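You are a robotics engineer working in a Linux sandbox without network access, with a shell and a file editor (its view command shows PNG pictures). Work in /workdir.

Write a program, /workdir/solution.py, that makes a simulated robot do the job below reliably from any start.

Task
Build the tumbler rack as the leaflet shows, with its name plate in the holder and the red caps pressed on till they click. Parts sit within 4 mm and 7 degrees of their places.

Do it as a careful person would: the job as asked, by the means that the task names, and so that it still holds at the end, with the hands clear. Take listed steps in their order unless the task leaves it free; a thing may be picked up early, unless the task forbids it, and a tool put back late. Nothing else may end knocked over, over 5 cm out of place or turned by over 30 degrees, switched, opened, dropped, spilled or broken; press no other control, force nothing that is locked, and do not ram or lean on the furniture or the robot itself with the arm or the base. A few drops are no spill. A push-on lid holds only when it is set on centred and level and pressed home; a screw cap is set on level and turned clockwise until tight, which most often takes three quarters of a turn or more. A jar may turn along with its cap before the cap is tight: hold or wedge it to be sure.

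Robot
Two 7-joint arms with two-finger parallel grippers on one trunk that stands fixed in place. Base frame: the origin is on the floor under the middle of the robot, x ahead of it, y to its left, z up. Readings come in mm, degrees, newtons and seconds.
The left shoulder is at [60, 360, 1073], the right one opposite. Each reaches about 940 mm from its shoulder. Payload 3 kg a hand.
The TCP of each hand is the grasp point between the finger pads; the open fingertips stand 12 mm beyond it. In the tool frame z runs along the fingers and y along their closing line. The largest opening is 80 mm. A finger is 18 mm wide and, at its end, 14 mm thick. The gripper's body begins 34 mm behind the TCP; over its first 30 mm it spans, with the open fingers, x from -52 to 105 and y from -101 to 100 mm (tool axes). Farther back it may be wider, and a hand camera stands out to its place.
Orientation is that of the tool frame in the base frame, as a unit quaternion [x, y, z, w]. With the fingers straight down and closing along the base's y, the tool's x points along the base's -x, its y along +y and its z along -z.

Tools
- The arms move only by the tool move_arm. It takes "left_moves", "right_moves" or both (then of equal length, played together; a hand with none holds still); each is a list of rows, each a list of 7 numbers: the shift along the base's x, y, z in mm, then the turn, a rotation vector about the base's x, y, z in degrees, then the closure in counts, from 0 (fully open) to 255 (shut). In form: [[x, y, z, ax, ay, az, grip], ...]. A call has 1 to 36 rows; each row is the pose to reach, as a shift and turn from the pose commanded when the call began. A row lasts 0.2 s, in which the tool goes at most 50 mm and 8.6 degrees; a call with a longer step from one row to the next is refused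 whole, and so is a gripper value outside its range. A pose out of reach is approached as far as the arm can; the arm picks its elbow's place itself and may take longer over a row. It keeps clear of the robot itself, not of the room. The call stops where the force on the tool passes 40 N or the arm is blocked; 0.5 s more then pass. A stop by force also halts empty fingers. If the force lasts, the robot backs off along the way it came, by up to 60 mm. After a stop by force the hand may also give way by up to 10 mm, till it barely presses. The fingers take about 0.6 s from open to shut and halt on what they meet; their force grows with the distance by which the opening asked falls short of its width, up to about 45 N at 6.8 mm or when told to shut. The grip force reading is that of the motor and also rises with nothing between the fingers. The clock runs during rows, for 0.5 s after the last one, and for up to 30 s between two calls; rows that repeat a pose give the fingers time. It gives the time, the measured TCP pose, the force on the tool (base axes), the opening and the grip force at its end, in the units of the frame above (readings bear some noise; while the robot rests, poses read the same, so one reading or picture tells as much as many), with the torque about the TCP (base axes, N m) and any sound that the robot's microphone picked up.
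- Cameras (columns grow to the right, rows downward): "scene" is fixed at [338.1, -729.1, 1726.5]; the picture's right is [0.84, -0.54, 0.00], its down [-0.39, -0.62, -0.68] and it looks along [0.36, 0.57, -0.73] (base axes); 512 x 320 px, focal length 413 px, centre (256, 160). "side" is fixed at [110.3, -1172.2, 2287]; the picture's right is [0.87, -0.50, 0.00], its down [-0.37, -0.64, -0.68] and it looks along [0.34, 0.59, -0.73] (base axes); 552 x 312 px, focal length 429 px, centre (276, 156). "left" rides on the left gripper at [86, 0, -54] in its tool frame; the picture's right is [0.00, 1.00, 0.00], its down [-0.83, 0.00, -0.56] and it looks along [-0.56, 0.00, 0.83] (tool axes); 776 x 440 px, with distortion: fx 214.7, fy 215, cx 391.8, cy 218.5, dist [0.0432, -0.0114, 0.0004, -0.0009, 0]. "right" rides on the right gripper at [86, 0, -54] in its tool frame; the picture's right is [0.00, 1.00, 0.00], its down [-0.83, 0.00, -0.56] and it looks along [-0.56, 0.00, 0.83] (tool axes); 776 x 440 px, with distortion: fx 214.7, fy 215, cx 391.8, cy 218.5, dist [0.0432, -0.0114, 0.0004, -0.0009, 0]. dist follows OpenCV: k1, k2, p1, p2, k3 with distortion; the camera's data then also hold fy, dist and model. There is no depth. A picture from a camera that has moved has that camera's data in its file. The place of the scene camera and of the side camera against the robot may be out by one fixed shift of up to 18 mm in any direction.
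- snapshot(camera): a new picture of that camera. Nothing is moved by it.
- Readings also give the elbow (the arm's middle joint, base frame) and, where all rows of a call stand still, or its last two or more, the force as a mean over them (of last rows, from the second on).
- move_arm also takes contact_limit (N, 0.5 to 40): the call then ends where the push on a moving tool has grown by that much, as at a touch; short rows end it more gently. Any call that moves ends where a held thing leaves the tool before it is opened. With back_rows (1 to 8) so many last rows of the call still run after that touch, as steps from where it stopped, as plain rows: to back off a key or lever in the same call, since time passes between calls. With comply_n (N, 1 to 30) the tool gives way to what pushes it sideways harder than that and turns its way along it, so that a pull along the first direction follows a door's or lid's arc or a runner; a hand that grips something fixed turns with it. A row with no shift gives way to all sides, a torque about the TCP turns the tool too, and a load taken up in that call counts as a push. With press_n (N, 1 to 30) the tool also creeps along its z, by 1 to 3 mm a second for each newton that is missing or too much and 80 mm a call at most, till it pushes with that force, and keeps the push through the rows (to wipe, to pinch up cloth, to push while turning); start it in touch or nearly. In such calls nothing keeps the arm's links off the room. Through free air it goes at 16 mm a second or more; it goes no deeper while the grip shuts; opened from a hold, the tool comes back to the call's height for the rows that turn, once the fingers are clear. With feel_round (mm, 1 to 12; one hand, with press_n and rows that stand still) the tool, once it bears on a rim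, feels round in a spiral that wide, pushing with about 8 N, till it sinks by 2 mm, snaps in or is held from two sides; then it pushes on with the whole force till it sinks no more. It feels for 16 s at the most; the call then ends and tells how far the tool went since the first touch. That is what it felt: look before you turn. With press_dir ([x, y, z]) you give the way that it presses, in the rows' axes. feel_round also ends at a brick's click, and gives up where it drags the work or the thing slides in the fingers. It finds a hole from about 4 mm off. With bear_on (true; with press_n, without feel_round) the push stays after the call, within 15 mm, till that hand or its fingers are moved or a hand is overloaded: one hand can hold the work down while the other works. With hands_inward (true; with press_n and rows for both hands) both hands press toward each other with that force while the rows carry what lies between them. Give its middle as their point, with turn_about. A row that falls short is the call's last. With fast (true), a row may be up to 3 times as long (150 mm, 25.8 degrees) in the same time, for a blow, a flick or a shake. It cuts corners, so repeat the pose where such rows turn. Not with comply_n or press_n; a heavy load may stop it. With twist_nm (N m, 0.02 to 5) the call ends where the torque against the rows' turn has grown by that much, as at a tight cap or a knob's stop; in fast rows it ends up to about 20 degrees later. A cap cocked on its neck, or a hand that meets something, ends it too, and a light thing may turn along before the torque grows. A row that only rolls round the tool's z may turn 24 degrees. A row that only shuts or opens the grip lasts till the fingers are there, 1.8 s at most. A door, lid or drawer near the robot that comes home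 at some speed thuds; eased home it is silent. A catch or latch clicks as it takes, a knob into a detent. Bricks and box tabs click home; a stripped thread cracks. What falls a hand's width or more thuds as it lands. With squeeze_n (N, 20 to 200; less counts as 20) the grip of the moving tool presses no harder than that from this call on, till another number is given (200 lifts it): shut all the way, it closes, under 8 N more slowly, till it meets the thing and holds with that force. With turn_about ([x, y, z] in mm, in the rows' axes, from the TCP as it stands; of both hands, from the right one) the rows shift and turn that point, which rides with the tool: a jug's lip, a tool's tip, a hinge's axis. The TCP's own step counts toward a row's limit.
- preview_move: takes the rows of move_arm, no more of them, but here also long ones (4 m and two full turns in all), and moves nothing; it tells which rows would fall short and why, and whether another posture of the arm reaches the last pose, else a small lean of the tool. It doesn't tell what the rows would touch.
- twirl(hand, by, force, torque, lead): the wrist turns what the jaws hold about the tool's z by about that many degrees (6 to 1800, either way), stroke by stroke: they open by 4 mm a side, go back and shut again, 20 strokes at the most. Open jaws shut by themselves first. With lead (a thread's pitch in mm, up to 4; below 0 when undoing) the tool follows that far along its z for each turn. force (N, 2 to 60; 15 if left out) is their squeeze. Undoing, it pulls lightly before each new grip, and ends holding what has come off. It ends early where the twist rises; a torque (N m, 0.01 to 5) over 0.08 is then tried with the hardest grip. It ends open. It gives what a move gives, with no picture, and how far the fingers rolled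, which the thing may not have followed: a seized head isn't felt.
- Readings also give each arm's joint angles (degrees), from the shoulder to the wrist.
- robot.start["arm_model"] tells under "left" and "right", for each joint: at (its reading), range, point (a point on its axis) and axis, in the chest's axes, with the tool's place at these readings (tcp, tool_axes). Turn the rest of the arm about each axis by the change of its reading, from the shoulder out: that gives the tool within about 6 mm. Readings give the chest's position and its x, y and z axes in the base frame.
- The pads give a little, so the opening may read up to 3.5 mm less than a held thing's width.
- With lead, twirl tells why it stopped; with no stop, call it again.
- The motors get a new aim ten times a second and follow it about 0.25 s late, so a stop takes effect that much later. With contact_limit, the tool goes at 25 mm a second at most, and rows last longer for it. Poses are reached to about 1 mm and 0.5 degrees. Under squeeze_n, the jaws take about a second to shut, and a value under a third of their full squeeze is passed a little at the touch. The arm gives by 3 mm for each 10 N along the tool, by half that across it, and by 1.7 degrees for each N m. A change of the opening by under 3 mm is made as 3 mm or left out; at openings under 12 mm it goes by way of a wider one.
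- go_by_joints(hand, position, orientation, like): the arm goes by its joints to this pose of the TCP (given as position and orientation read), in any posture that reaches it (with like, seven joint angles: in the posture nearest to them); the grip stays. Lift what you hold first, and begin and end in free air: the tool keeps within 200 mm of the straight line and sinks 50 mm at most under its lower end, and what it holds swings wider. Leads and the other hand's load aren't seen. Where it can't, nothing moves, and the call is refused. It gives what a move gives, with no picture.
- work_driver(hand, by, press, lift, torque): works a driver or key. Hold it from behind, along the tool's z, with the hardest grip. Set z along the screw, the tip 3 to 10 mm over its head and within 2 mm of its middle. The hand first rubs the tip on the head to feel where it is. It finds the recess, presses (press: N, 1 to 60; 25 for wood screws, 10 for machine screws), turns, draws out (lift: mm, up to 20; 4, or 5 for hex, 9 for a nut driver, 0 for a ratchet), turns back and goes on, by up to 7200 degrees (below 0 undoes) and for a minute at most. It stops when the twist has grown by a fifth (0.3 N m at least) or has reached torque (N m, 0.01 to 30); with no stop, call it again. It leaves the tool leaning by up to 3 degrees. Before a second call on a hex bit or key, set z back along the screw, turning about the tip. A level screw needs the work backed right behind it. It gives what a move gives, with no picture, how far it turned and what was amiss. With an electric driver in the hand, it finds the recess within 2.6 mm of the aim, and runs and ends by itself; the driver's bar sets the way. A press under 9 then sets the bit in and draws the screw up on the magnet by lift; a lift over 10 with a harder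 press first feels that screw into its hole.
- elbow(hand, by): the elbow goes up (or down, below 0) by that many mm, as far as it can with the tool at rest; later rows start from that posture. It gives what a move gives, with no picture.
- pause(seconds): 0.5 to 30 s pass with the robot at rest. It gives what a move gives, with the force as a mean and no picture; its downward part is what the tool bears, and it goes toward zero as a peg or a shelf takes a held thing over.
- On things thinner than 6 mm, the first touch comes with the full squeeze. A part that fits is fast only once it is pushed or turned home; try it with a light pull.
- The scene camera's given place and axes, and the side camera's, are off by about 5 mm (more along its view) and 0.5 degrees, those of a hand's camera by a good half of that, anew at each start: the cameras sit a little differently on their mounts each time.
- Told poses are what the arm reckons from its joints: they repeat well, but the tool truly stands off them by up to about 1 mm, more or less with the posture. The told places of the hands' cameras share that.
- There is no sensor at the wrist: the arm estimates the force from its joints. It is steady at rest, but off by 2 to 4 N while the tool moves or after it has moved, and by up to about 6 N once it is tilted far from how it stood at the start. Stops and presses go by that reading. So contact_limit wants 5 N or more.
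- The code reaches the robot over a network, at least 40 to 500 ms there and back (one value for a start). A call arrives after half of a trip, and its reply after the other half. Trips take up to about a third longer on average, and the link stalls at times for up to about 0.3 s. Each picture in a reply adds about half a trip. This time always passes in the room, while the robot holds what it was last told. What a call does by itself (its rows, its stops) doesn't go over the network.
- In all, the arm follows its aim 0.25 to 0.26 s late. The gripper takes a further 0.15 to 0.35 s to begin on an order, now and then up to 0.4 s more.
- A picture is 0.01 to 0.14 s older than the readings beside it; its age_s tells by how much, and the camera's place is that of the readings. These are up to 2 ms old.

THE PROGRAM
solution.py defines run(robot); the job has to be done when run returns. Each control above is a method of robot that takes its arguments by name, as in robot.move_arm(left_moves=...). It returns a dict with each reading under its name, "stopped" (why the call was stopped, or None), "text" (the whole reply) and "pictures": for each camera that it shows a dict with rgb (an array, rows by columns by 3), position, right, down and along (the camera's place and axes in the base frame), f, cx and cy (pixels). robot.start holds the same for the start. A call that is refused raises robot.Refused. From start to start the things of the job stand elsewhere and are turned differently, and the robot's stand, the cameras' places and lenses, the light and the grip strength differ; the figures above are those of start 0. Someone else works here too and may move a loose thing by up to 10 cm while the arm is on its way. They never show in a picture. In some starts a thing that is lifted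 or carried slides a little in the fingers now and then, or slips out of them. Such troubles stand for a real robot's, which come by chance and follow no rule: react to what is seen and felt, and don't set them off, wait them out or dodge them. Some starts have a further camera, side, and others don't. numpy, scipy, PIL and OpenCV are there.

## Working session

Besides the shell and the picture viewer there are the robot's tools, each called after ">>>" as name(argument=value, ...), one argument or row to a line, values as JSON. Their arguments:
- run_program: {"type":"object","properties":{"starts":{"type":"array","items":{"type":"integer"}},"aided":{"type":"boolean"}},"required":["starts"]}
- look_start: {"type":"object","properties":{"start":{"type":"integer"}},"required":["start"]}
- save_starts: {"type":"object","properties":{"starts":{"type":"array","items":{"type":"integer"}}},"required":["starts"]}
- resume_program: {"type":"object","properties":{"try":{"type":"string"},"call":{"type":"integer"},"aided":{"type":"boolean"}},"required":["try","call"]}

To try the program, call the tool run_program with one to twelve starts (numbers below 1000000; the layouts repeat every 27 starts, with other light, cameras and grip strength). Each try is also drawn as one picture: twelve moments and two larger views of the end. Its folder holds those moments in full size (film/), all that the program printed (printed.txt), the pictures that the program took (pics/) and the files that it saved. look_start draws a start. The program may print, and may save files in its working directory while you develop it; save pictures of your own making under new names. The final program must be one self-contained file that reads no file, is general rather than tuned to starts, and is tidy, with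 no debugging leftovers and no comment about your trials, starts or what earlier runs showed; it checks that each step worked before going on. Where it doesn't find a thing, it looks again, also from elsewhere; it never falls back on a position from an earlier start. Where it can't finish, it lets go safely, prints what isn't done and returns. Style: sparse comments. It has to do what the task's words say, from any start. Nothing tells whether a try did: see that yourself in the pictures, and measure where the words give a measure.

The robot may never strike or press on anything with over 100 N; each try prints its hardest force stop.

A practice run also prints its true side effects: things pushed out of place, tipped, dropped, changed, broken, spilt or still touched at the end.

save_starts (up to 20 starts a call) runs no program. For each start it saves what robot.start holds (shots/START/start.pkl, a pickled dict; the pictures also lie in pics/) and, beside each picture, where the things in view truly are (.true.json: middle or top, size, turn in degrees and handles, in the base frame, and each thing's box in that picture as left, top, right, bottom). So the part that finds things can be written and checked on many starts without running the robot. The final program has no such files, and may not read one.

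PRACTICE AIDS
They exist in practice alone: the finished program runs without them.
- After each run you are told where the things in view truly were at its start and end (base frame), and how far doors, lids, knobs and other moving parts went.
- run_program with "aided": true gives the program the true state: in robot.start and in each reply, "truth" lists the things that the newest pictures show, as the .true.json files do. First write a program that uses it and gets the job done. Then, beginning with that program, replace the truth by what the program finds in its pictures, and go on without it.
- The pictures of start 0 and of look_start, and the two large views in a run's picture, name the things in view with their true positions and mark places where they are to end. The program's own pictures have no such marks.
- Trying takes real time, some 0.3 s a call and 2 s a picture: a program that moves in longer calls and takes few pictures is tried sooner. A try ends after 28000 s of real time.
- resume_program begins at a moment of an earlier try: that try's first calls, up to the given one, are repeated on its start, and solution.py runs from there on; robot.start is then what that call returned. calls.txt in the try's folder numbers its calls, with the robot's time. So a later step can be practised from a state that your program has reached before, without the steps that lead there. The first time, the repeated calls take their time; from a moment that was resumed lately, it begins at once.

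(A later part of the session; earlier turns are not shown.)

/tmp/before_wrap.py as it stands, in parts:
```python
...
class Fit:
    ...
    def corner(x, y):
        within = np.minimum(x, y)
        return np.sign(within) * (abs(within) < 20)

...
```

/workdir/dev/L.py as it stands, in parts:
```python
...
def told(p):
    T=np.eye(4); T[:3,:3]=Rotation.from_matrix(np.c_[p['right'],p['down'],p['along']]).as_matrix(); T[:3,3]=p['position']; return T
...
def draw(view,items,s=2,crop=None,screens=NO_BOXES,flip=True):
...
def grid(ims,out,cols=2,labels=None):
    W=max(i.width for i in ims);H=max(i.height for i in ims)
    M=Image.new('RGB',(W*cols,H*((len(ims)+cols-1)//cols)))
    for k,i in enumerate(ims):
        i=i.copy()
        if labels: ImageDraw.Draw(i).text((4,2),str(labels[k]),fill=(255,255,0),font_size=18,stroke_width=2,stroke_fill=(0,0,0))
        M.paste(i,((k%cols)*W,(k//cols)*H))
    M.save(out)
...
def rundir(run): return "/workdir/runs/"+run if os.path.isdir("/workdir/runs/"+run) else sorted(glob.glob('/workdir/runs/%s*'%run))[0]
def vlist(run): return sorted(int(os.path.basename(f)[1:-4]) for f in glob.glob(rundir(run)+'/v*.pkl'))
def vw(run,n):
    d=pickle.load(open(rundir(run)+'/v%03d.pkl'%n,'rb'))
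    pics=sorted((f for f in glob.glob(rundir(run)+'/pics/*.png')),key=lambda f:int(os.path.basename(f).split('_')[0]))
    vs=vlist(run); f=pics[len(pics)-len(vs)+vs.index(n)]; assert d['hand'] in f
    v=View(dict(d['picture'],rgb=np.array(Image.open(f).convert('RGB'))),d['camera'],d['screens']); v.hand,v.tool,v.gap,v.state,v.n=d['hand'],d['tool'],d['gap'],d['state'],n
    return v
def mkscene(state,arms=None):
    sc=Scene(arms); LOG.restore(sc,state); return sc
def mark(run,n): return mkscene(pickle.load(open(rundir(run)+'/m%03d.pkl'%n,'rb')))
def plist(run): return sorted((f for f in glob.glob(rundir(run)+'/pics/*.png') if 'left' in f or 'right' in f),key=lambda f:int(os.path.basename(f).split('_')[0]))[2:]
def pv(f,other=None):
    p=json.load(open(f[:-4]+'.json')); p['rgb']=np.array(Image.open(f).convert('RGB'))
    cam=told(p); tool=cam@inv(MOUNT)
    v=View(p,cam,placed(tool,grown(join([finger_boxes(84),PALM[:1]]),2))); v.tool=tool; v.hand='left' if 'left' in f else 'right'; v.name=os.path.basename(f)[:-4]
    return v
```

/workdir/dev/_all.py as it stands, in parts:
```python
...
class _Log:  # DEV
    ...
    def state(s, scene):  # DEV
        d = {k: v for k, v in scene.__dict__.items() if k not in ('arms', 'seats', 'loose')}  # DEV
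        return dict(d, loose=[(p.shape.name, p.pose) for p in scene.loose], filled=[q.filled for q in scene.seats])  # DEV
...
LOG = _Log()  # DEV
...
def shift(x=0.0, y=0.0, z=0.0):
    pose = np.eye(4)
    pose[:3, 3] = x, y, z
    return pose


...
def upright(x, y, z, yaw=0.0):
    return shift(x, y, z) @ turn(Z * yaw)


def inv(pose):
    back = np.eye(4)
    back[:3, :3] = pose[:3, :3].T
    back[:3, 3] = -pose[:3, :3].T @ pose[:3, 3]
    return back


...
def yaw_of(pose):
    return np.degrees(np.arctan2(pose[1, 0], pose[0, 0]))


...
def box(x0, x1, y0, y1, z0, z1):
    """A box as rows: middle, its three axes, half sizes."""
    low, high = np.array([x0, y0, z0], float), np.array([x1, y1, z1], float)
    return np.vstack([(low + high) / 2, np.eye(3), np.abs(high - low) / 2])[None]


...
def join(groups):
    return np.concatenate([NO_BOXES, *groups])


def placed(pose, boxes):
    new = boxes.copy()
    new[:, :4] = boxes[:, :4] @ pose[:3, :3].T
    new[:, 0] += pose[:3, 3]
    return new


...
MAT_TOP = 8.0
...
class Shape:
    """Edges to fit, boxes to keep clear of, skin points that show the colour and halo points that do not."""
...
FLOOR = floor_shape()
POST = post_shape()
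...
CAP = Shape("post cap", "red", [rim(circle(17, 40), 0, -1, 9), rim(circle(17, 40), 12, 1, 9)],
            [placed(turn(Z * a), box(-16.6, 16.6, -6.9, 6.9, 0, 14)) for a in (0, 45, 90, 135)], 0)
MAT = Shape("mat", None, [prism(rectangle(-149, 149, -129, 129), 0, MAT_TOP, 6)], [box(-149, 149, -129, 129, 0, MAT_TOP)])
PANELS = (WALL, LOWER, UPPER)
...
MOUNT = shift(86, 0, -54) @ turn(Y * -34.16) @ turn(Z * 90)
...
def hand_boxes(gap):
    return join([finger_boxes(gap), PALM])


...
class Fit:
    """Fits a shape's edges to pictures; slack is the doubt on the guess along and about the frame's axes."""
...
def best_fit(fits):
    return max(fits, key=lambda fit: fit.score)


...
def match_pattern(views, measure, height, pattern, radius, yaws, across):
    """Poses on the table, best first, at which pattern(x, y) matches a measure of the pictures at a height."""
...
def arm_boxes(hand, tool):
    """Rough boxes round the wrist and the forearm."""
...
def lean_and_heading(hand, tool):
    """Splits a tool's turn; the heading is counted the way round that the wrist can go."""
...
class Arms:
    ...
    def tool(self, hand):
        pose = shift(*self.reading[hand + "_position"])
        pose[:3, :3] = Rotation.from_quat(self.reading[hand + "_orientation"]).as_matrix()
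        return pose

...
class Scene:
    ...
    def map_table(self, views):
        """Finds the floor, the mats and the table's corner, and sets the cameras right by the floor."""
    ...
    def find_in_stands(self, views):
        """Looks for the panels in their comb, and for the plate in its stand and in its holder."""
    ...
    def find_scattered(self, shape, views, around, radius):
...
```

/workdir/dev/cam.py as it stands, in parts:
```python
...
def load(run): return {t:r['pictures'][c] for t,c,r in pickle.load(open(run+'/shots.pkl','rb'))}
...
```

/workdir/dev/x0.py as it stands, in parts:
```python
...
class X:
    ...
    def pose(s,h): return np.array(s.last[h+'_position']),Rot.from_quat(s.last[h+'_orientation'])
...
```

View /workdir/runs/041_start3080/film.png

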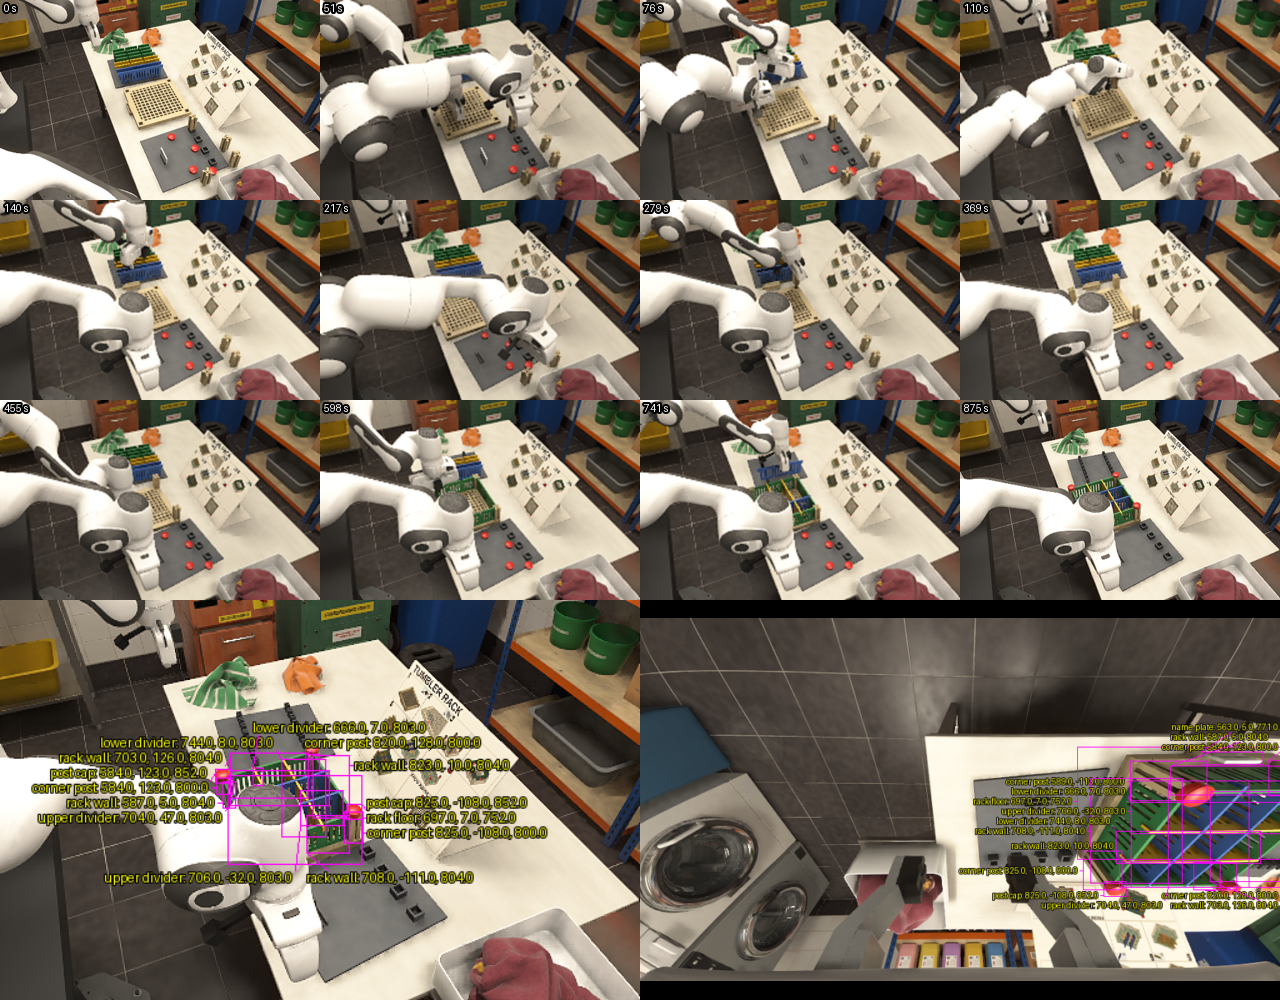

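```bash
cd /workdir/dev; cat > t78.py <<'E'
from L import *
out=[]
for f in plist(sys.argv[1]):
    p=json.load(open(f[:-4]+'.json')); tool=told(p)@inv(MOUNT); h='left' if 'left' in f else 'right'
    out.append('%s%s(%d,%d,%d|%d)'%(os.path.basename(f).split('_')[0],h[0],*tool[:3,3],lean_and_heading(h,tool)[3]))
print(' '.join(out))
E
python3 t78.py 041_start3080; echo; python3 t78.py 041_start3024
```

```text
002r(621,-180,984|19) 003l(618,179,985|-20) 006r(751,-240,985|95) 007l(748,240,985|-95) 009r(770,-439,985|19) 010l(768,439,986|-19) 013r(801,-280,984|-10) 014l(798,279,985|9) 017l(742,41,886|-2) 020l(742,40,777|-2) 024l(652,-1,887|0) 030r(686,-285,845|90) 043l(696,138,851|-134) 044r(563,3,818|90) 051r(563,3,850|90) 057r(866,-191,886|44) 067r(821,123,858|45) 070r(821,123,891|45) 079l(599,179,997|-20) 081l(729,240,997|-95) 084l(598,380,997|-29) 086l(778,279,997|10) 089l(718,90,997|-54) 091l(588,19,997|0) 094l(748,440,997|-20) 096r(591,-20,996|0) 099r(721,-90,997|54) 101r(600,-180,997|20) 103r(731,-240,997|94) 106r(780,-280,997|-10) 108r(600,-380,997|29) 110r(750,-440,997|20) 116r(791,-445,878|100) 124r(705,6,872|91) 133l(699,90,1009|-54) 135l(568,20,1009|0) 138r(701,-90,1008|54) 144l(703,6,901|1) 155r(772,-57,879|75) 156l(818,126,857|1) 162l(818,127,889|0) 168r(944,-341,877|-25) 177r(825,-109,858|46) 183r(824,-108,891|45) 187r(937,-421,878|-22) 196r(585,124,857|1) 202r(584,123,889|1) 208l(716,205,840|-89) 214l(559,179,985|-19) 217l(688,239,985|-94) 219l(558,380,985|-29) 224r(581,201,812|-5) 234r(681,-218,1023|94) 235l(675,-115,1062|84) 248l(587,-112,857|1) 254l(585,-113,889|1) 259l(723,362,875|-5) 270r(638,-39,945|14) 271l(819,69,926|-88) 278l(819,69,897|-88) 283l(785,388,874|-4) 295r(708,-301,945|89) 296l(706,-111,926|1) 302l(707,-111,897|1) 305r(620,-180,997|19) 308r(740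,-90,996|54) 310r(750,-240,997|94) 315l(787,419,872|-4) 327r(704,-64,945|89) 328l(701,126,924|1) 334l(701,125,895|0) 339l(792,453,872|-4) 351r(397,5,945|0) 352l(585,5,925|-88) 358l(585,4,894|-88) 363l(780,326,872|-4) 375r(560,-41,943|14) 376l(742,7,923|-88) 382l(743,8,895|-89) 387l(778,295,871|-4) 399r(483,-43,943|14) 400l(664,5,923|-88) 406l(665,7,895|-88) 408l(779,279,1009|9) 410l(748,439,1009|-20) 412l(598,380,1009|-29) 417l(776,265,871|-4) 429r(708,-222,943|89) 430l(704,-32,923|0) 436l(704,-31,894|0) 441l(773,235,871|-4) 452r(704,-143,943|89) 453l(702,46,922|1) 459l(705,46,893|1) 464r(771,-355,820|167) 473r(821,126,882|211) 483r(738,-175,818|74) 491r(825,-108,880|45) 502r(815,-261,816|8) 510r(586,123,878|15) 520r(843,-384,816|-87) 528r(589,-113,878|-28)

002r(620,-178,984|20) 003l(619,179,985|-19) 006r(750,-239,985|94) 007l(749,238,985|-95) 009r(770,-439,985|20) 010l(769,438,985|-19) 012r(800,-278,985|-9) 014l(799,278,985|10) 017l(738,37,886|1) 020l(738,37,777|1) 024l(651,-2,888|0) 030r(686,-283,845|90) 043l(696,135,891|-135) 044r(562,3,818|90) 051r(561,4,854|90) 057r(810,-305,885|61) 067r(819,124,857|46) 074r(821,124,889|45) 078r(865,-190,887|0) 088r(824,-110,859|0) 095r(823,-111,894|0) 099r(939,-351,878|-7) 111r(730,-238,997|94) 113r(720,-89,997|54) 115r(600,-179,997|20) 120r(702,-199,822|46) 129r(581,121,857|180) 140l(583,309,879|-89) 141r(579,122,858|180) 148r(578,121,893|180) 158r(861,-436,838|111) 167r(587,-105,816|90) 178l(726,126,879|-120) 179r(586,-106,817|90) 187l(315,-43,879|-15) 188r(588,-102,817|90) 194r(587,-102,851|90) 201l(731,451,875|-3) 213r(638,-41,946|15) 214l(820,66,927|-89) 221l(821,68,901|-89) 226l(767,356,873|-3) 238r(707,-302,945|89) 239l(687,-114,926|1) 246l(688,-114,896|1) 251l(787,385,873|-4) 263r(702,-66,945|90) 264l(702,121,925|1) 271l(703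,121,896|0) 276l(789,417,873|-3) 288r(397,4,945|0) 289l(586,2,924|-89) 295l(585,1,894|-89) 301l(781,292,872|-3) 312r(560,-42,943|14) 313l(743,3,924|-88) 320l(743,3,895|-88) 325l(783,323,872|-3) 337r(483,-43,944|15) 338l(665,3,923|-89) 344l(665,2,895|-88) 347r(482,-44,853|15) 352l(664,3,887|-89) 363r(482,-44,943|14) 364l(665,4,923|-89) 371r(483,-44,943|14) 372l(665,3,943|-88) 379l(665,3,915|-88) 382r(483,-45,852|15) 388l(664,2,888|-89) 398r(483,-44,943|15) 399l(666,2,923|-89) 406l(665,2,895|-89) 411l(779,261,870|-3) 422r(705,-224,943|90) 423l(705,-36,922|1) 430l(704,-36,894|0) 435l(777,231,871|-3) 446r(706,-144,943|89) 447l(704,43,923|1) 453l(704,42,894|1) 458r(761,-431,817|111) 460r(730,-439,1009|20) 462r(760,-278,1009|-10) 464r(580,-379,1008|30) 469r(808,-365,820|176) 477r(822,124,882|210) 489r(775,-253,818|40) 497r(825,-109,880|30) 503l(775,71,923|-75) 504r(821,-108,888|165) 512l(688,22,922|-44) 513r(825,-109,891|46) 524r(775,-190,819|68) 532r(585,121,878|75) 543r(775,-466,811|7) 551r(588,-114,882|16)
```

```bash
cd /workdir/dev; cat > t81.py <<'E'
from L import *
run='041_start3080'
fs={int(os.path.basename(f).split('_')[0]):f for f in plist(run)}
sc=Scene(None)
vs=[pv(fs[n]) for n in (2,3,6,7,9,10,13,14)]
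for a,b in zip(vs[::2],vs[1::2]):
    for v,o in ((a,b),(b,a)): v.screens=join([v.screens,placed(o.tool,hand_boxes(80.)),arm_boxes(o.hand,o.tool)])
sc.map_table(vs); sc.find_in_stands(vs); print('corner',sc.corner[:3,3])
for shape in (POST,CAP): sc.find_scattered(shape,[v for v in vs if v.hand=='right'],sc.mats['right'][:3,3],330)
pickle.dump(LOG.state(sc),open('/tmp/s3080.pkl','wb'))
ims=[Image.fromarray(pv(fs[n]).picture['rgb']).rotate(180).resize((520,295)) for n in (70,79,124,133,144,208,214,217,224,259,305,408)]
grid(ims,'/workdir/v/a.png',3,(70,79,124,133,144,208,214,217,224,259,305,408))
E
time python3 t81.py
```

```text
holder [5.16 0.29 0.01 1.06]
calib [  0.28  -1.37   2.92  -0.13   0.02  -0.13  -0.05   0.28  -3.43   0.03  -0.03  -0.3  782.66  39.01 739.99  -2.29] 1.11
mat [780.9  327.34 739.98] yaw -4.8 tilt 0.0 0.59
mat [ 774.94 -284.93  740.05] yaw 0.1 tilt 0.0 0.76
  not lower divider [777.66 341.31 747.81] yaw -4.8 tilt 2.2 0.29 777 0.24 0 []
  not rack wall [791.39 406.01 746.3 ] yaw -4.8 tilt 0.3 0.38 397 0.75 0 []
  found name plate [ 685.4  -285.31  748.06] yaw 90.1 tilt 0.0 0.95 267 0.50 0 []
corner [ 542.94 -496.93  740.  ]
  found corner post [ 865.38 -191.72  749.42] yaw -180.0 tilt 0.2 0.89 630 0.95 0 []
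  found corner post [ 943.93 -340.74  739.59] yaw -70.8 tilt 0.0 0.87 597 0.96 0 []
  found corner post [ 790.54 -445.01  740.09] yaw 10.1 tilt 0.1 0.83 491 0.99 0 []
  found corner post [ 936.96 -419.67  739.66] yaw -22.2 tilt 0.1 0.79 483 0.93 0 []
  found post cap [ 762.19 -193.82  748.27] yaw -4.4 tilt 0.0 0.94 147 0.98 0 []
  found post cap [ 830.59 -288.84  748.11] yaw -17.1 tilt 0.0 0.92 152 0.99 0 []
  found post cap [ 844.64 -413.79  748.2 ] yaw -18.8 tilt 0.0 0.90 92 0.98 0 []
  found post cap [ 775.48 -377.97  748.28] yaw -3.4 tilt 0.0 0.87 136 0.99 0 []
real	0m47.681s
user	0m49.512s
sys	0m0.852s
```

View /workdir/v/a.png

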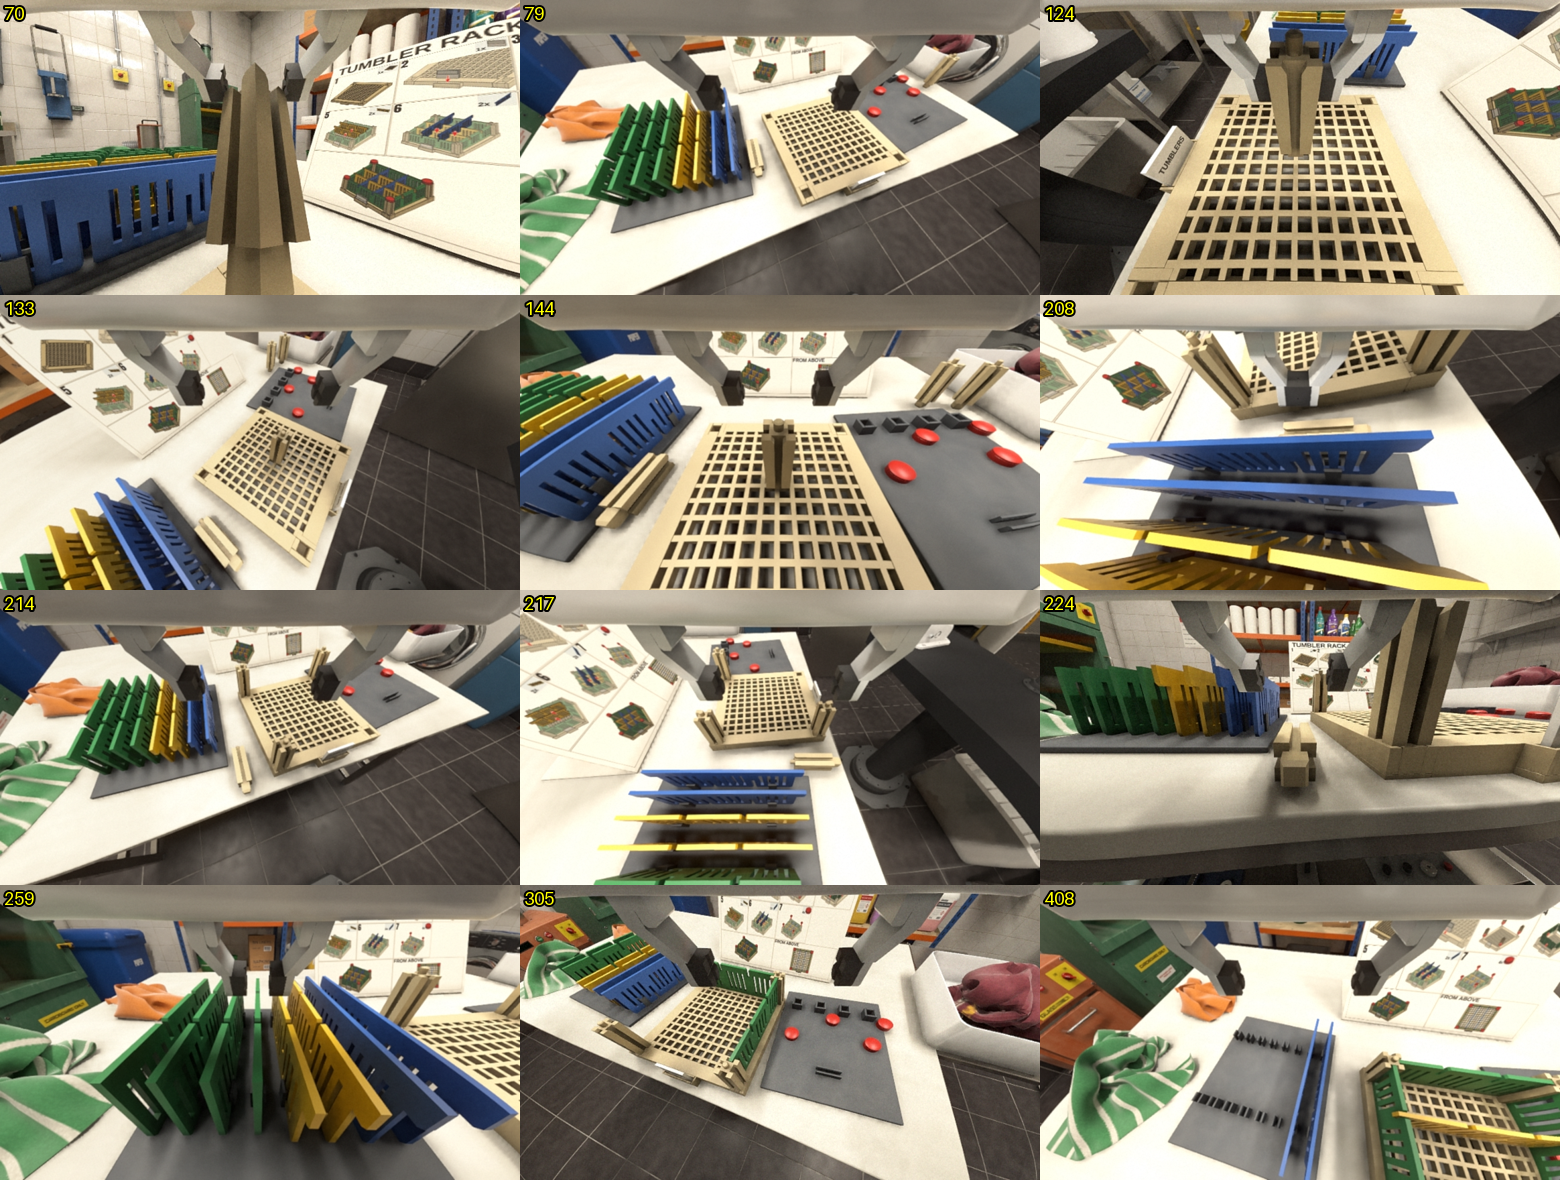

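```bash
cd /workdir/dev; cat > t82.py <<'E'
from L import *
run='041_start3080'
fs={int(os.path.basename(f).split('_')[0]):f for f in plist(run)}
sc=mkscene(pickle.load(open('/tmp/s3080.pkl','rb')))
def V(n):
    v=pv(fs[n]); v.camera=v.tool@sc.mounts[v.hand]; return v
vs=[V(n) for n in (2,3,6,7,9,10,13,14)]
for a,b in zip(vs[::2],vs[1::2]):
    for v,o in ((a,b),(b,a)): v.screens=join([v.screens,placed(o.tool,hand_boxes(80.)),arm_boxes(o.hand,o.tool)])
def dark_patch(x, y):
    out = np.maximum(abs(x) - MAT.high[0], abs(y) - MAT.high[1])
    return np.sign(out) * (abs(out) < 14)
for g in match_pattern(vs, whiteness, MAT_TOP, dark_patch, 220, np.arange(-16, 17), (0,640))[:3]: print(g[:3,3],yaw_of(g))
scr=placed(sc.floor,FLOOR.boxes)
for y in range(318,352,3):
    f=Fit(MAT,upright(783,y,740,-4.8),vs,(4, 4, 0.1, 0.01, 0.01, 2), scr, (4, 2)); print(y,f.pose[:2,3],'%.2f'%f.score,f.count)
good=Fit(MAT,upright(783.5,342.5,740,-4.8),vs,(4, 4, 0.1, 0.01, 0.01, 2), scr, (4, 2)).pose
ims=[draw(v,[(MAT,p)],1.6,(140,20,640,400)) for v in (vs[1],vs[5]) for p in (sc.mats['left'],good)]
ims.append(Image.fromarray(V(67).picture['rgb']).rotate(180))
grid(ims,'/workdir/v/a.png',2)
E
time python3 t82.py; grep -h "^mat \[" ../runs/0[34]*/log.txt | awk 'NR%2==0' | awk '{print $NF}' | sort -n | tr '\n' ' '
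```

```text
[782. 340. 740.] -5.0
[782. 340. 740.] -4.0
[782. 340. 740.] -6.000000000000001
318 [780.21 318.5 ] 0.53 991
321 [780.53 322.19] 0.55 993
324 [780.65 324.08] 0.54 1005
327 [780.89 327.26] 0.59 1016
330 [780.94 327.48] 0.60 1021
333 [781.39 333.08] 0.50 1042
336 [781.49 333.69] 0.50 1058
339 [782.16 342.01] 0.56 1163
342 [782.17 342.1 ] 0.57 1165
345 [782.18 342.17] 0.57 1168
348 [782.28 343.42] 0.52 1189
351 [782.86 350.53] 0.48 1226
0.69 0.70 0.71 0.71 0.72 0.72 0.72 0.72 0.72 0.72 0.73 0.73 0.73 0.73 0.73 0.73 0.73 0.73 0.73 0.73 0.73 0.73 0.73 0.74 0.74 0.74 0.74 0.74 0.74 0.74 0.74 0.74 0.74 0.74 0.74 0.75 0.75 0.75 0.75 0.75 0.75 0.75 0.75 0.75 0.75 0.75 0.75 0.76 0.76 0.76 0.76 0.76 0.76 0.76 0.76 0.76 0.77 0.77 0.77 0.77 0.77 0.77 0.77 0.77 0.78 0.78 0.78 0.78 0.78 0.78 0.78 0.78 0.78 0.78 0.78 0.79 0.79 0.79 0.79 0.79 0.79 0.80 0.80 0.80 0.80 0.80 0.81 
real	0m2.743s
user	0m3.248s
sys	0m0.144s
```

View /workdir/v/a.png

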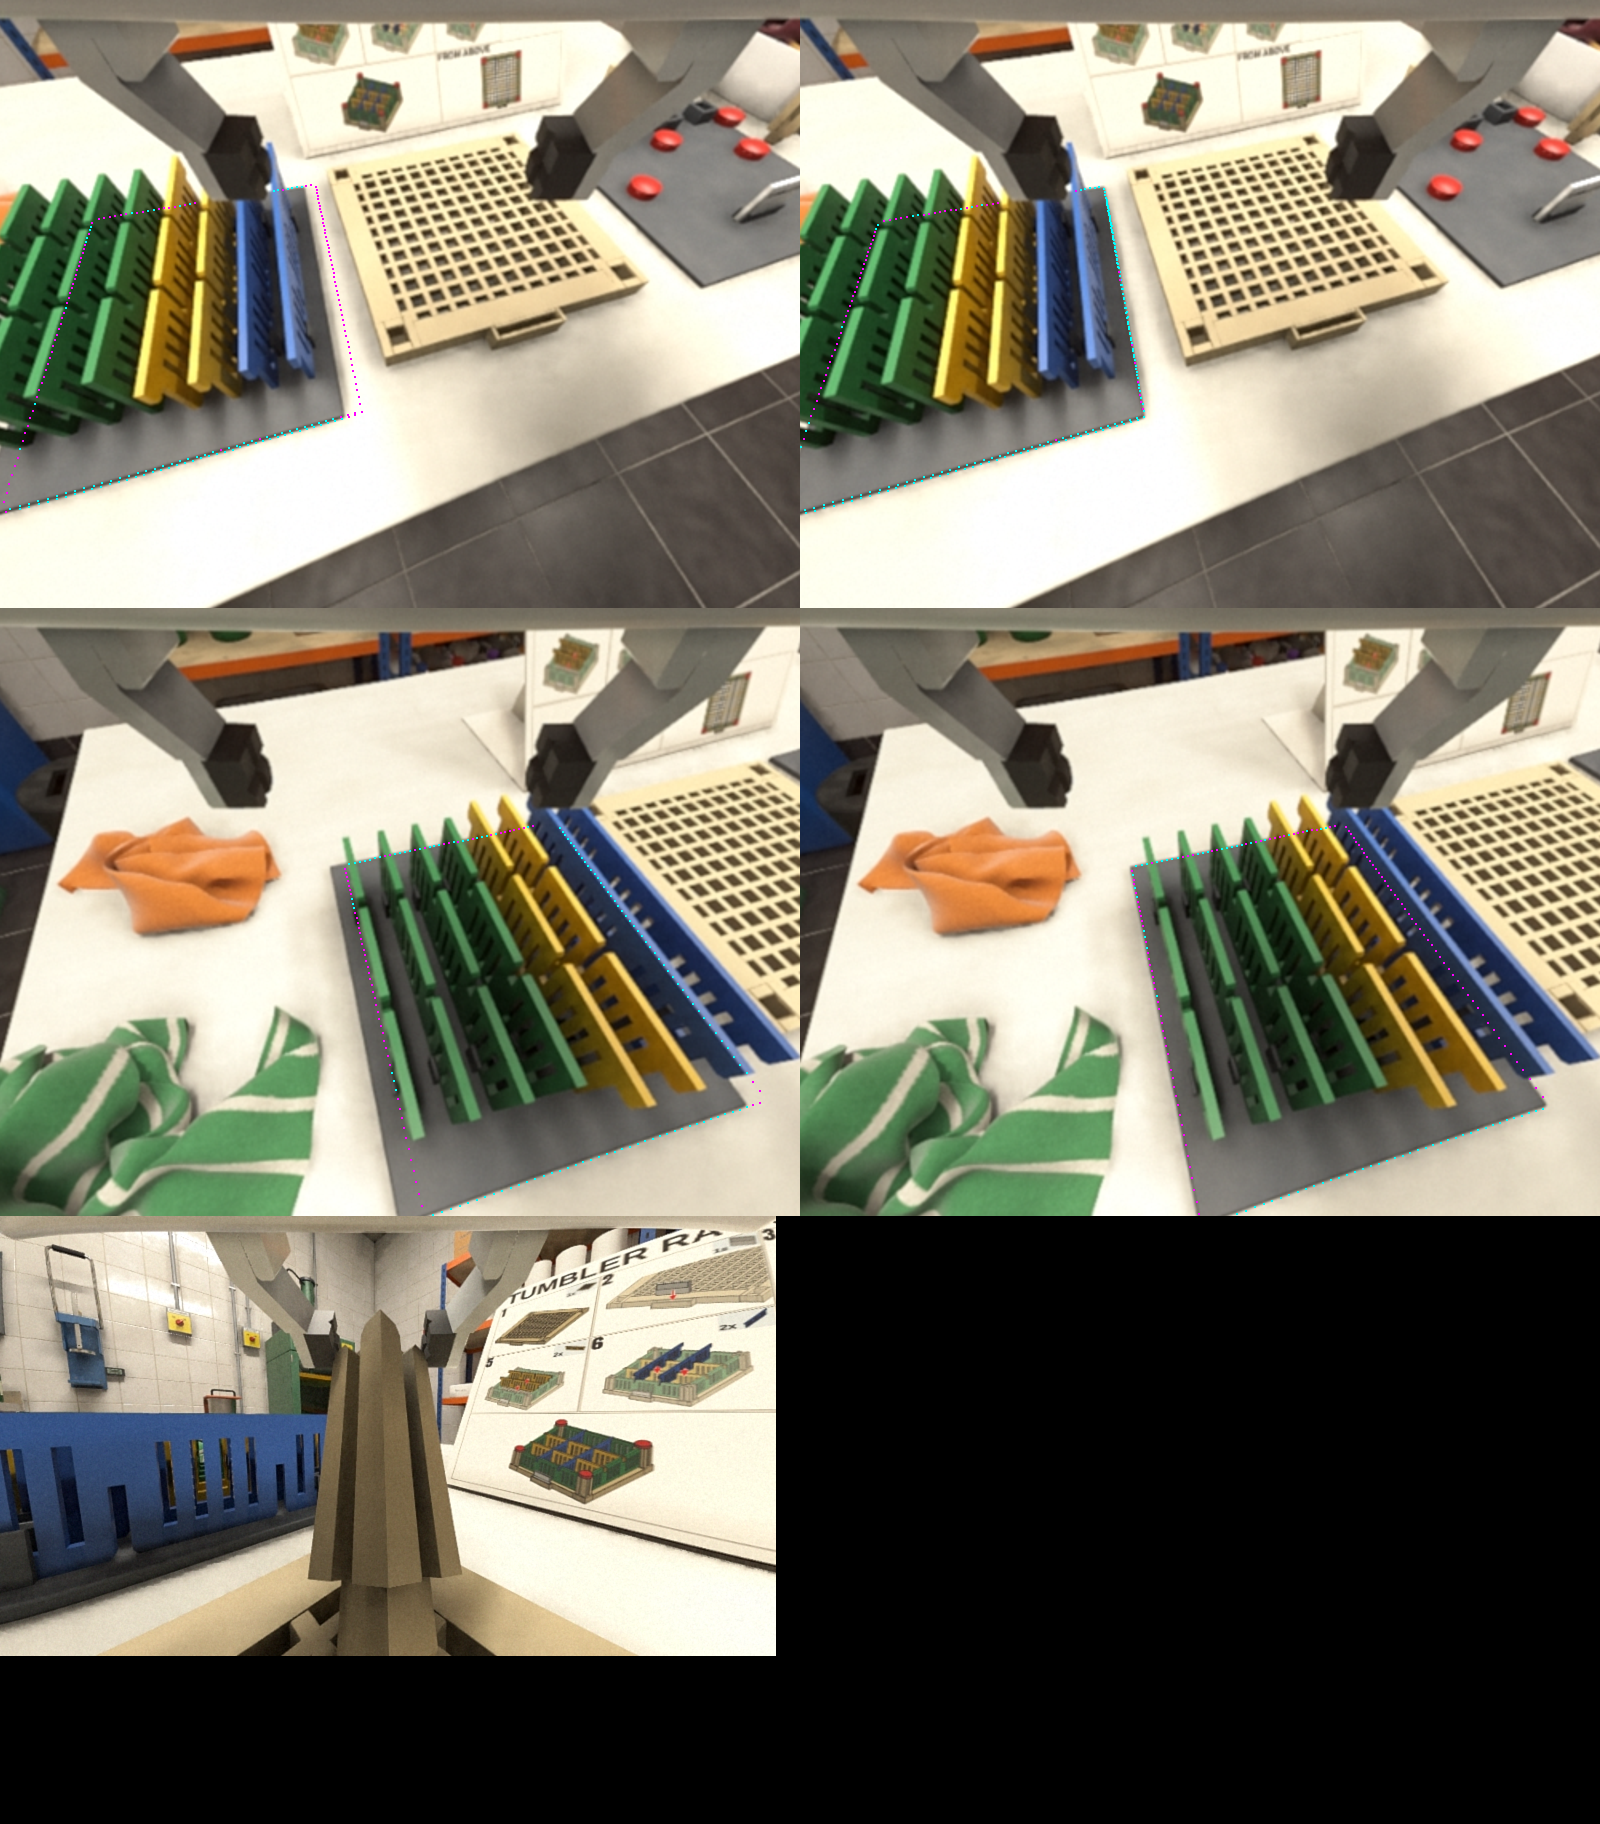

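```bash
cd /workdir/dev; cat > t83.py <<'E'
from L import *
FULL=Shape("mat",None,[MAT.edges],[MAT.boxes,box(-126,126,-112,112,MAT_TOP,87)])
def prof(vs,sc,mat):
    scr=placed(sc.floor,FLOOR.boxes); out=[]
    for sh in (MAT,FULL):
        fs=[Fit(sh,mat@shift(y=y),vs,(4, 4, 0.1, 0.01, 0.01, 2), scr, (4, 2)) for y in (0,-18,-14,-10,-6,6,10,14,18)]
        far=[f for f in fs if abs((inv(mat)@f.pose)[1,3])>4]; b=best_fit(far)
        out.append('%.2f (%+.1f %+.1f n%d) vs %.2f at %+.0f'%(fs[0].score,*(inv(mat)@fs[0].pose)[:2,3],fs[0].count,b.score,(inv(mat)@b.pose)[1,3]))
    return ' | '.join(out)
if sys.argv[1]=='0':
    run='041_start3080'
    fs={int(os.path.basename(f).split('_')[0]):f for f in plist(run)}
    sc=mkscene(pickle.load(open('/tmp/s3080.pkl','rb')))
    def V(n):
        v=pv(fs[n]); v.camera=v.tool@sc.mounts[v.hand]; return v
    vs=[V(n) for n in (2,3,6,7,9,10,13,14)]
    for a,b in zip(vs[::2],vs[1::2]):
        for v,o in ((a,b),(b,a)): v.screens=join([v.screens,placed(o.tool,hand_boxes(80.)),arm_boxes(o.hand,o.tool)])
    print(run,prof(vs,sc,upright(782.2,342.2,740,-4.8)))
for d in sorted(glob.glob('/workdir/runs/03[689]*/log.txt')+glob.glob('/workdir/runs/040*/log.txt'))[int(sys.argv[1])::2]:
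    run=d.split('/')[3]
    m=min(int(os.path.basename(f)[1:-4]) for f in glob.glob(rundir(run)+'/m*.pkl')); sc=mark(run,m)
    vs=[vw(run,n) for n in vlist(run)[:8]]
    for v in vs: v.camera=v.tool@sc.mounts[v.hand]
    print(run,prof(vs,sc,sc.mats['left']),sum(p.shape in PANELS for p in sc.loose),flush=True)
E
time (python3 t83.py 0 > /tmp/a0 & python3 t83.py 1 > /tmp/a1; wait); cat /tmp/a0 /tmp/a1
```

```text
041_start3080 0.56 (-0.0 -0.1 n1166) vs 0.59 at -15 | 0.77 (-0.0 -0.1 n641) vs 0.69 at -19
036_start1022 0.54 (+0.0 +0.0 n1380) vs 0.49 at -20 | 0.69 (+0.0 -0.0 n736) vs 0.53 at -20 8
036_start731 0.59 (+0.1 -0.0 n1180) vs 0.55 at +17 | 0.74 (+0.2 -0.1 n638) vs 0.62 at -19 8
036_start789 0.54 (+0.0 -0.1 n1285) vs 0.54 at -11 | 0.63 (-0.3 -0.0 n676) vs 0.52 at -10 8
036_start847 0.61 (+0.0 -0.3 n1233) vs 0.52 at -4 | 0.77 (-0.3 -0.1 n650) vs 0.59 at -19 8
036_start905 0.57 (+0.0 +0.0 n1105) vs 0.49 at -15 | 0.72 (-0.2 -0.0 n561) vs 0.55 at -20 8
036_start963 0.67 (+0.0 -0.1 n1292) vs 0.52 at +13 | 0.79 (-0.1 +0.1 n724) vs 0.55 at +12 8
038_start1031 0.62 (-0.1 -0.0 n1326) vs 0.54 at -5 | 0.78 (-0.2 -0.1 n727) vs 0.56 at +13 8
038_start1051 0.67 (-0.0 +0.0 n1302) vs 0.47 at -11 | 0.76 (-0.1 +0.6 n719) vs 0.56 at +17 8
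038_start1080 0.61 (+0.0 -0.0 n1108) vs 0.56 at -19 | 0.79 (-0.0 -0.1 n578) vs 0.68 at -18 8
038_start1110 0.59 (+0.0 +0.0 n1166) vs 0.52 at +17 | 0.75 (-0.2 -0.3 n630) vs 0.58 at +18 8
038_start1142 0.61 (-0.1 -0.0 n1307) vs 0.48 at -13 | 0.71 (-0.5 +0.2 n717) vs 0.51 at -12 8
038_start1175 0.50 (+0.0 +0.0 n1081) vs 0.48 at -17 | 0.68 (-0.2 -0.1 n546) vs 0.52 at -21 8
039_start1216 0.63 (-0.0 -0.0 n1222) vs 0.50 at +19 | 0.68 (+0.0 -0.1 n683) vs 0.51 at -13 8
039_start1273 0.59 (-0.0 -0.3 n1141) vs 0.55 at -6 | 0.69 (-0.1 +0.3 n616) vs 0.63 at -6 8
039_start1330 0.57 (+0.0 -0.1 n1218) vs 0.51 at -15 | 0.71 (-0.3 -0.4 n688) vs 0.61 at +17 8
039_start1388 0.57 (-0.0 -0.0 n1188) vs 0.49 at -18 | 0.73 (-0.3 -0.2 n656) vs 0.53 at +19 8
039_start1419 0.58 (-0.0 -0.1 n1213) vs 0.53 at +17 | 0.72 (-0.1 -0.2 n673) vs 0.59 at -20 8
039_start1476 0.65 (-0.0 -0.0 n1323) vs 0.50 at +12 | 0.77 (-0.1 +0.1 n733) vs 0.54 at +18 8
040_start2020 0.62 (-0.1 -0.0 n1312) vs 0.50 at -15 | 0.76 (+0.0 -0.1 n721) vs 0.53 at -13 8
040_start2186 0.57 (-0.0 +0.0 n1226) vs 0.50 at +18 | 0.72 (-0.1 -0.1 n682) vs 0.55 at -12 8
040_start2327 0.59 (+0.0 +0.2 n1301) vs 0.52 at -9 | 0.73 (-0.2 +0.5 n712) vs 0.59 at +14 8
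040_start2505 0.56 (-0.0 -0.0 n1197) vs 0.50 at +18 | 0.71 (-0.2 -0.2 n729) vs 0.56 at +18 8
040_start2648 0.59 (+0.0 +0.0 n1120) vs 0.51 at -16 | 0.77 (-0.1 +0.0 n641) vs 0.64 at -20 8
040_start2827 0.60 (-0.0 -0.0 n1151) vs 0.52 at -7 | 0.68 (-0.1 -0.2 n678) vs 0.56 at +19 8
036_start702 0.57 (+0.0 -0.1 n1148) vs 0.51 at -21 | 0.70 (-0.1 -0.1 n600) vs 0.61 at -21 8
036_start760 0.57 (+0.0 -0.3 n1087) vs 0.54 at -6 | 0.70 (+0.0 -0.1 n620) vs 0.66 at -7 8
036_start818 0.68 (+0.0 -0.1 n1319) vs 0.51 at +7 | 0.76 (+0.1 +0.3 n720) vs 0.54 at +18 8
036_start876 0.65 (+0.0 -0.0 n1180) vs 0.53 at -5 | 0.71 (-0.0 +0.3 n705) vs 0.61 at +19 8
036_start934 0.61 (+0.0 +0.0 n1168) vs 0.54 at +19 | 0.71 (-0.1 -0.3 n633) vs 0.58 at -7 8
036_start992 0.59 (+0.0 +0.0 n1026) vs 0.55 at -17 | 0.71 (-0.1 -0.2 n551) vs 0.70 at +6 2
038_start1043 0.60 (-0.1 +0.0 n1093) vs 0.51 at +19 | 0.74 (-0.1 -0.6 n559) vs 0.61 at -18 8
038_start1063 0.61 (-0.0 +0.1 n1262) vs 0.51 at -11 | 0.67 (-0.2 +0.2 n669) vs 0.51 at -11 8
038_start1092 0.60 (+0.0 +0.0 n1186) vs 0.50 at -6 | 0.68 (-0.1 -0.1 n710) vs 0.52 at +19 8
038_start1126 0.61 (+0.0 -0.0 n1090) vs 0.50 at -5 | 0.70 (-0.1 +0.1 n671) vs 0.57 at +19 8
038_start1154 0.54 (+0.0 -0.6 n1093) vs 0.53 at -6 | 0.69 (-0.1 +0.1 n565) vs 0.66 at -7 8
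038_start1184 0.54 (-0.0 -0.0 n1384) vs 0.45 at +9 | 0.68 (-0.0 -0.0 n725) vs 0.50 at -11 8
039_start1244 0.62 (+0.0 -0.0 n1170) vs 0.53 at -16 | 0.75 (-0.1 -0.1 n633) vs 0.63 at -20 8
039_start1302 0.58 (+0.0 -0.0 n1258) vs 0.54 at -17 | 0.69 (-0.1 +0.1 n667) vs 0.57 at -17 8
039_start1359 0.56 (-0.0 +0.0 n1251) vs 0.54 at -15 | 0.72 (-0.3 -0.1 n714) vs 0.59 at +17 8
039_start1390 0.58 (-0.0 +0.0 n1133) vs 0.47 at +19 | 0.66 (-0.4 -0.2 n645) vs 0.55 at -12 8
039_start1447 0.63 (+0.0 +0.1 n1145) vs 0.50 at +19 | 0.72 (+0.0 +0.1 n674) vs 0.54 at -18 8
039_start1506 0.54 (+0.0 -0.0 n1182) vs 0.45 at -12 | 0.69 (-0.4 -0.1 n723) vs 0.52 at +19 8
040_start2103 0.56 (+0.0 +0.1 n1210) vs 0.52 at +17 | 0.64 (-0.1 -0.5 n669) vs 0.53 at -17 8
040_start2257 0.62 (+0.0 -0.0 n1191) vs 0.49 at +13 | 0.68 (-0.1 -0.0 n655) vs 0.53 at -10 8
040_start2411 0.66 (-0.0 +0.1 n1308) vs 0.49 at -13 | 0.74 (-0.1 +0.3 n716) vs 0.51 at +18 8
040_start2575 0.61 (-0.0 -0.1 n1237) vs 0.52 at -11 | 0.71 (-0.0 +1.1 n688) vs 0.55 at -18 8
040_start2742 0.58 (-0.0 +0.0 n1183) vs 0.49 at +16 | 0.72 (-0.4 +0.0 n658) vs 0.52 at -20 8
040_start2912 0.55 (-0.0 -0.0 n1368) vs 0.46 at -19 | 0.69 (-0.0 -0.1 n722) vs 0.54 at -11 8
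real	0m17.431s
user	0m33.213s
sys	0m0.336s
```

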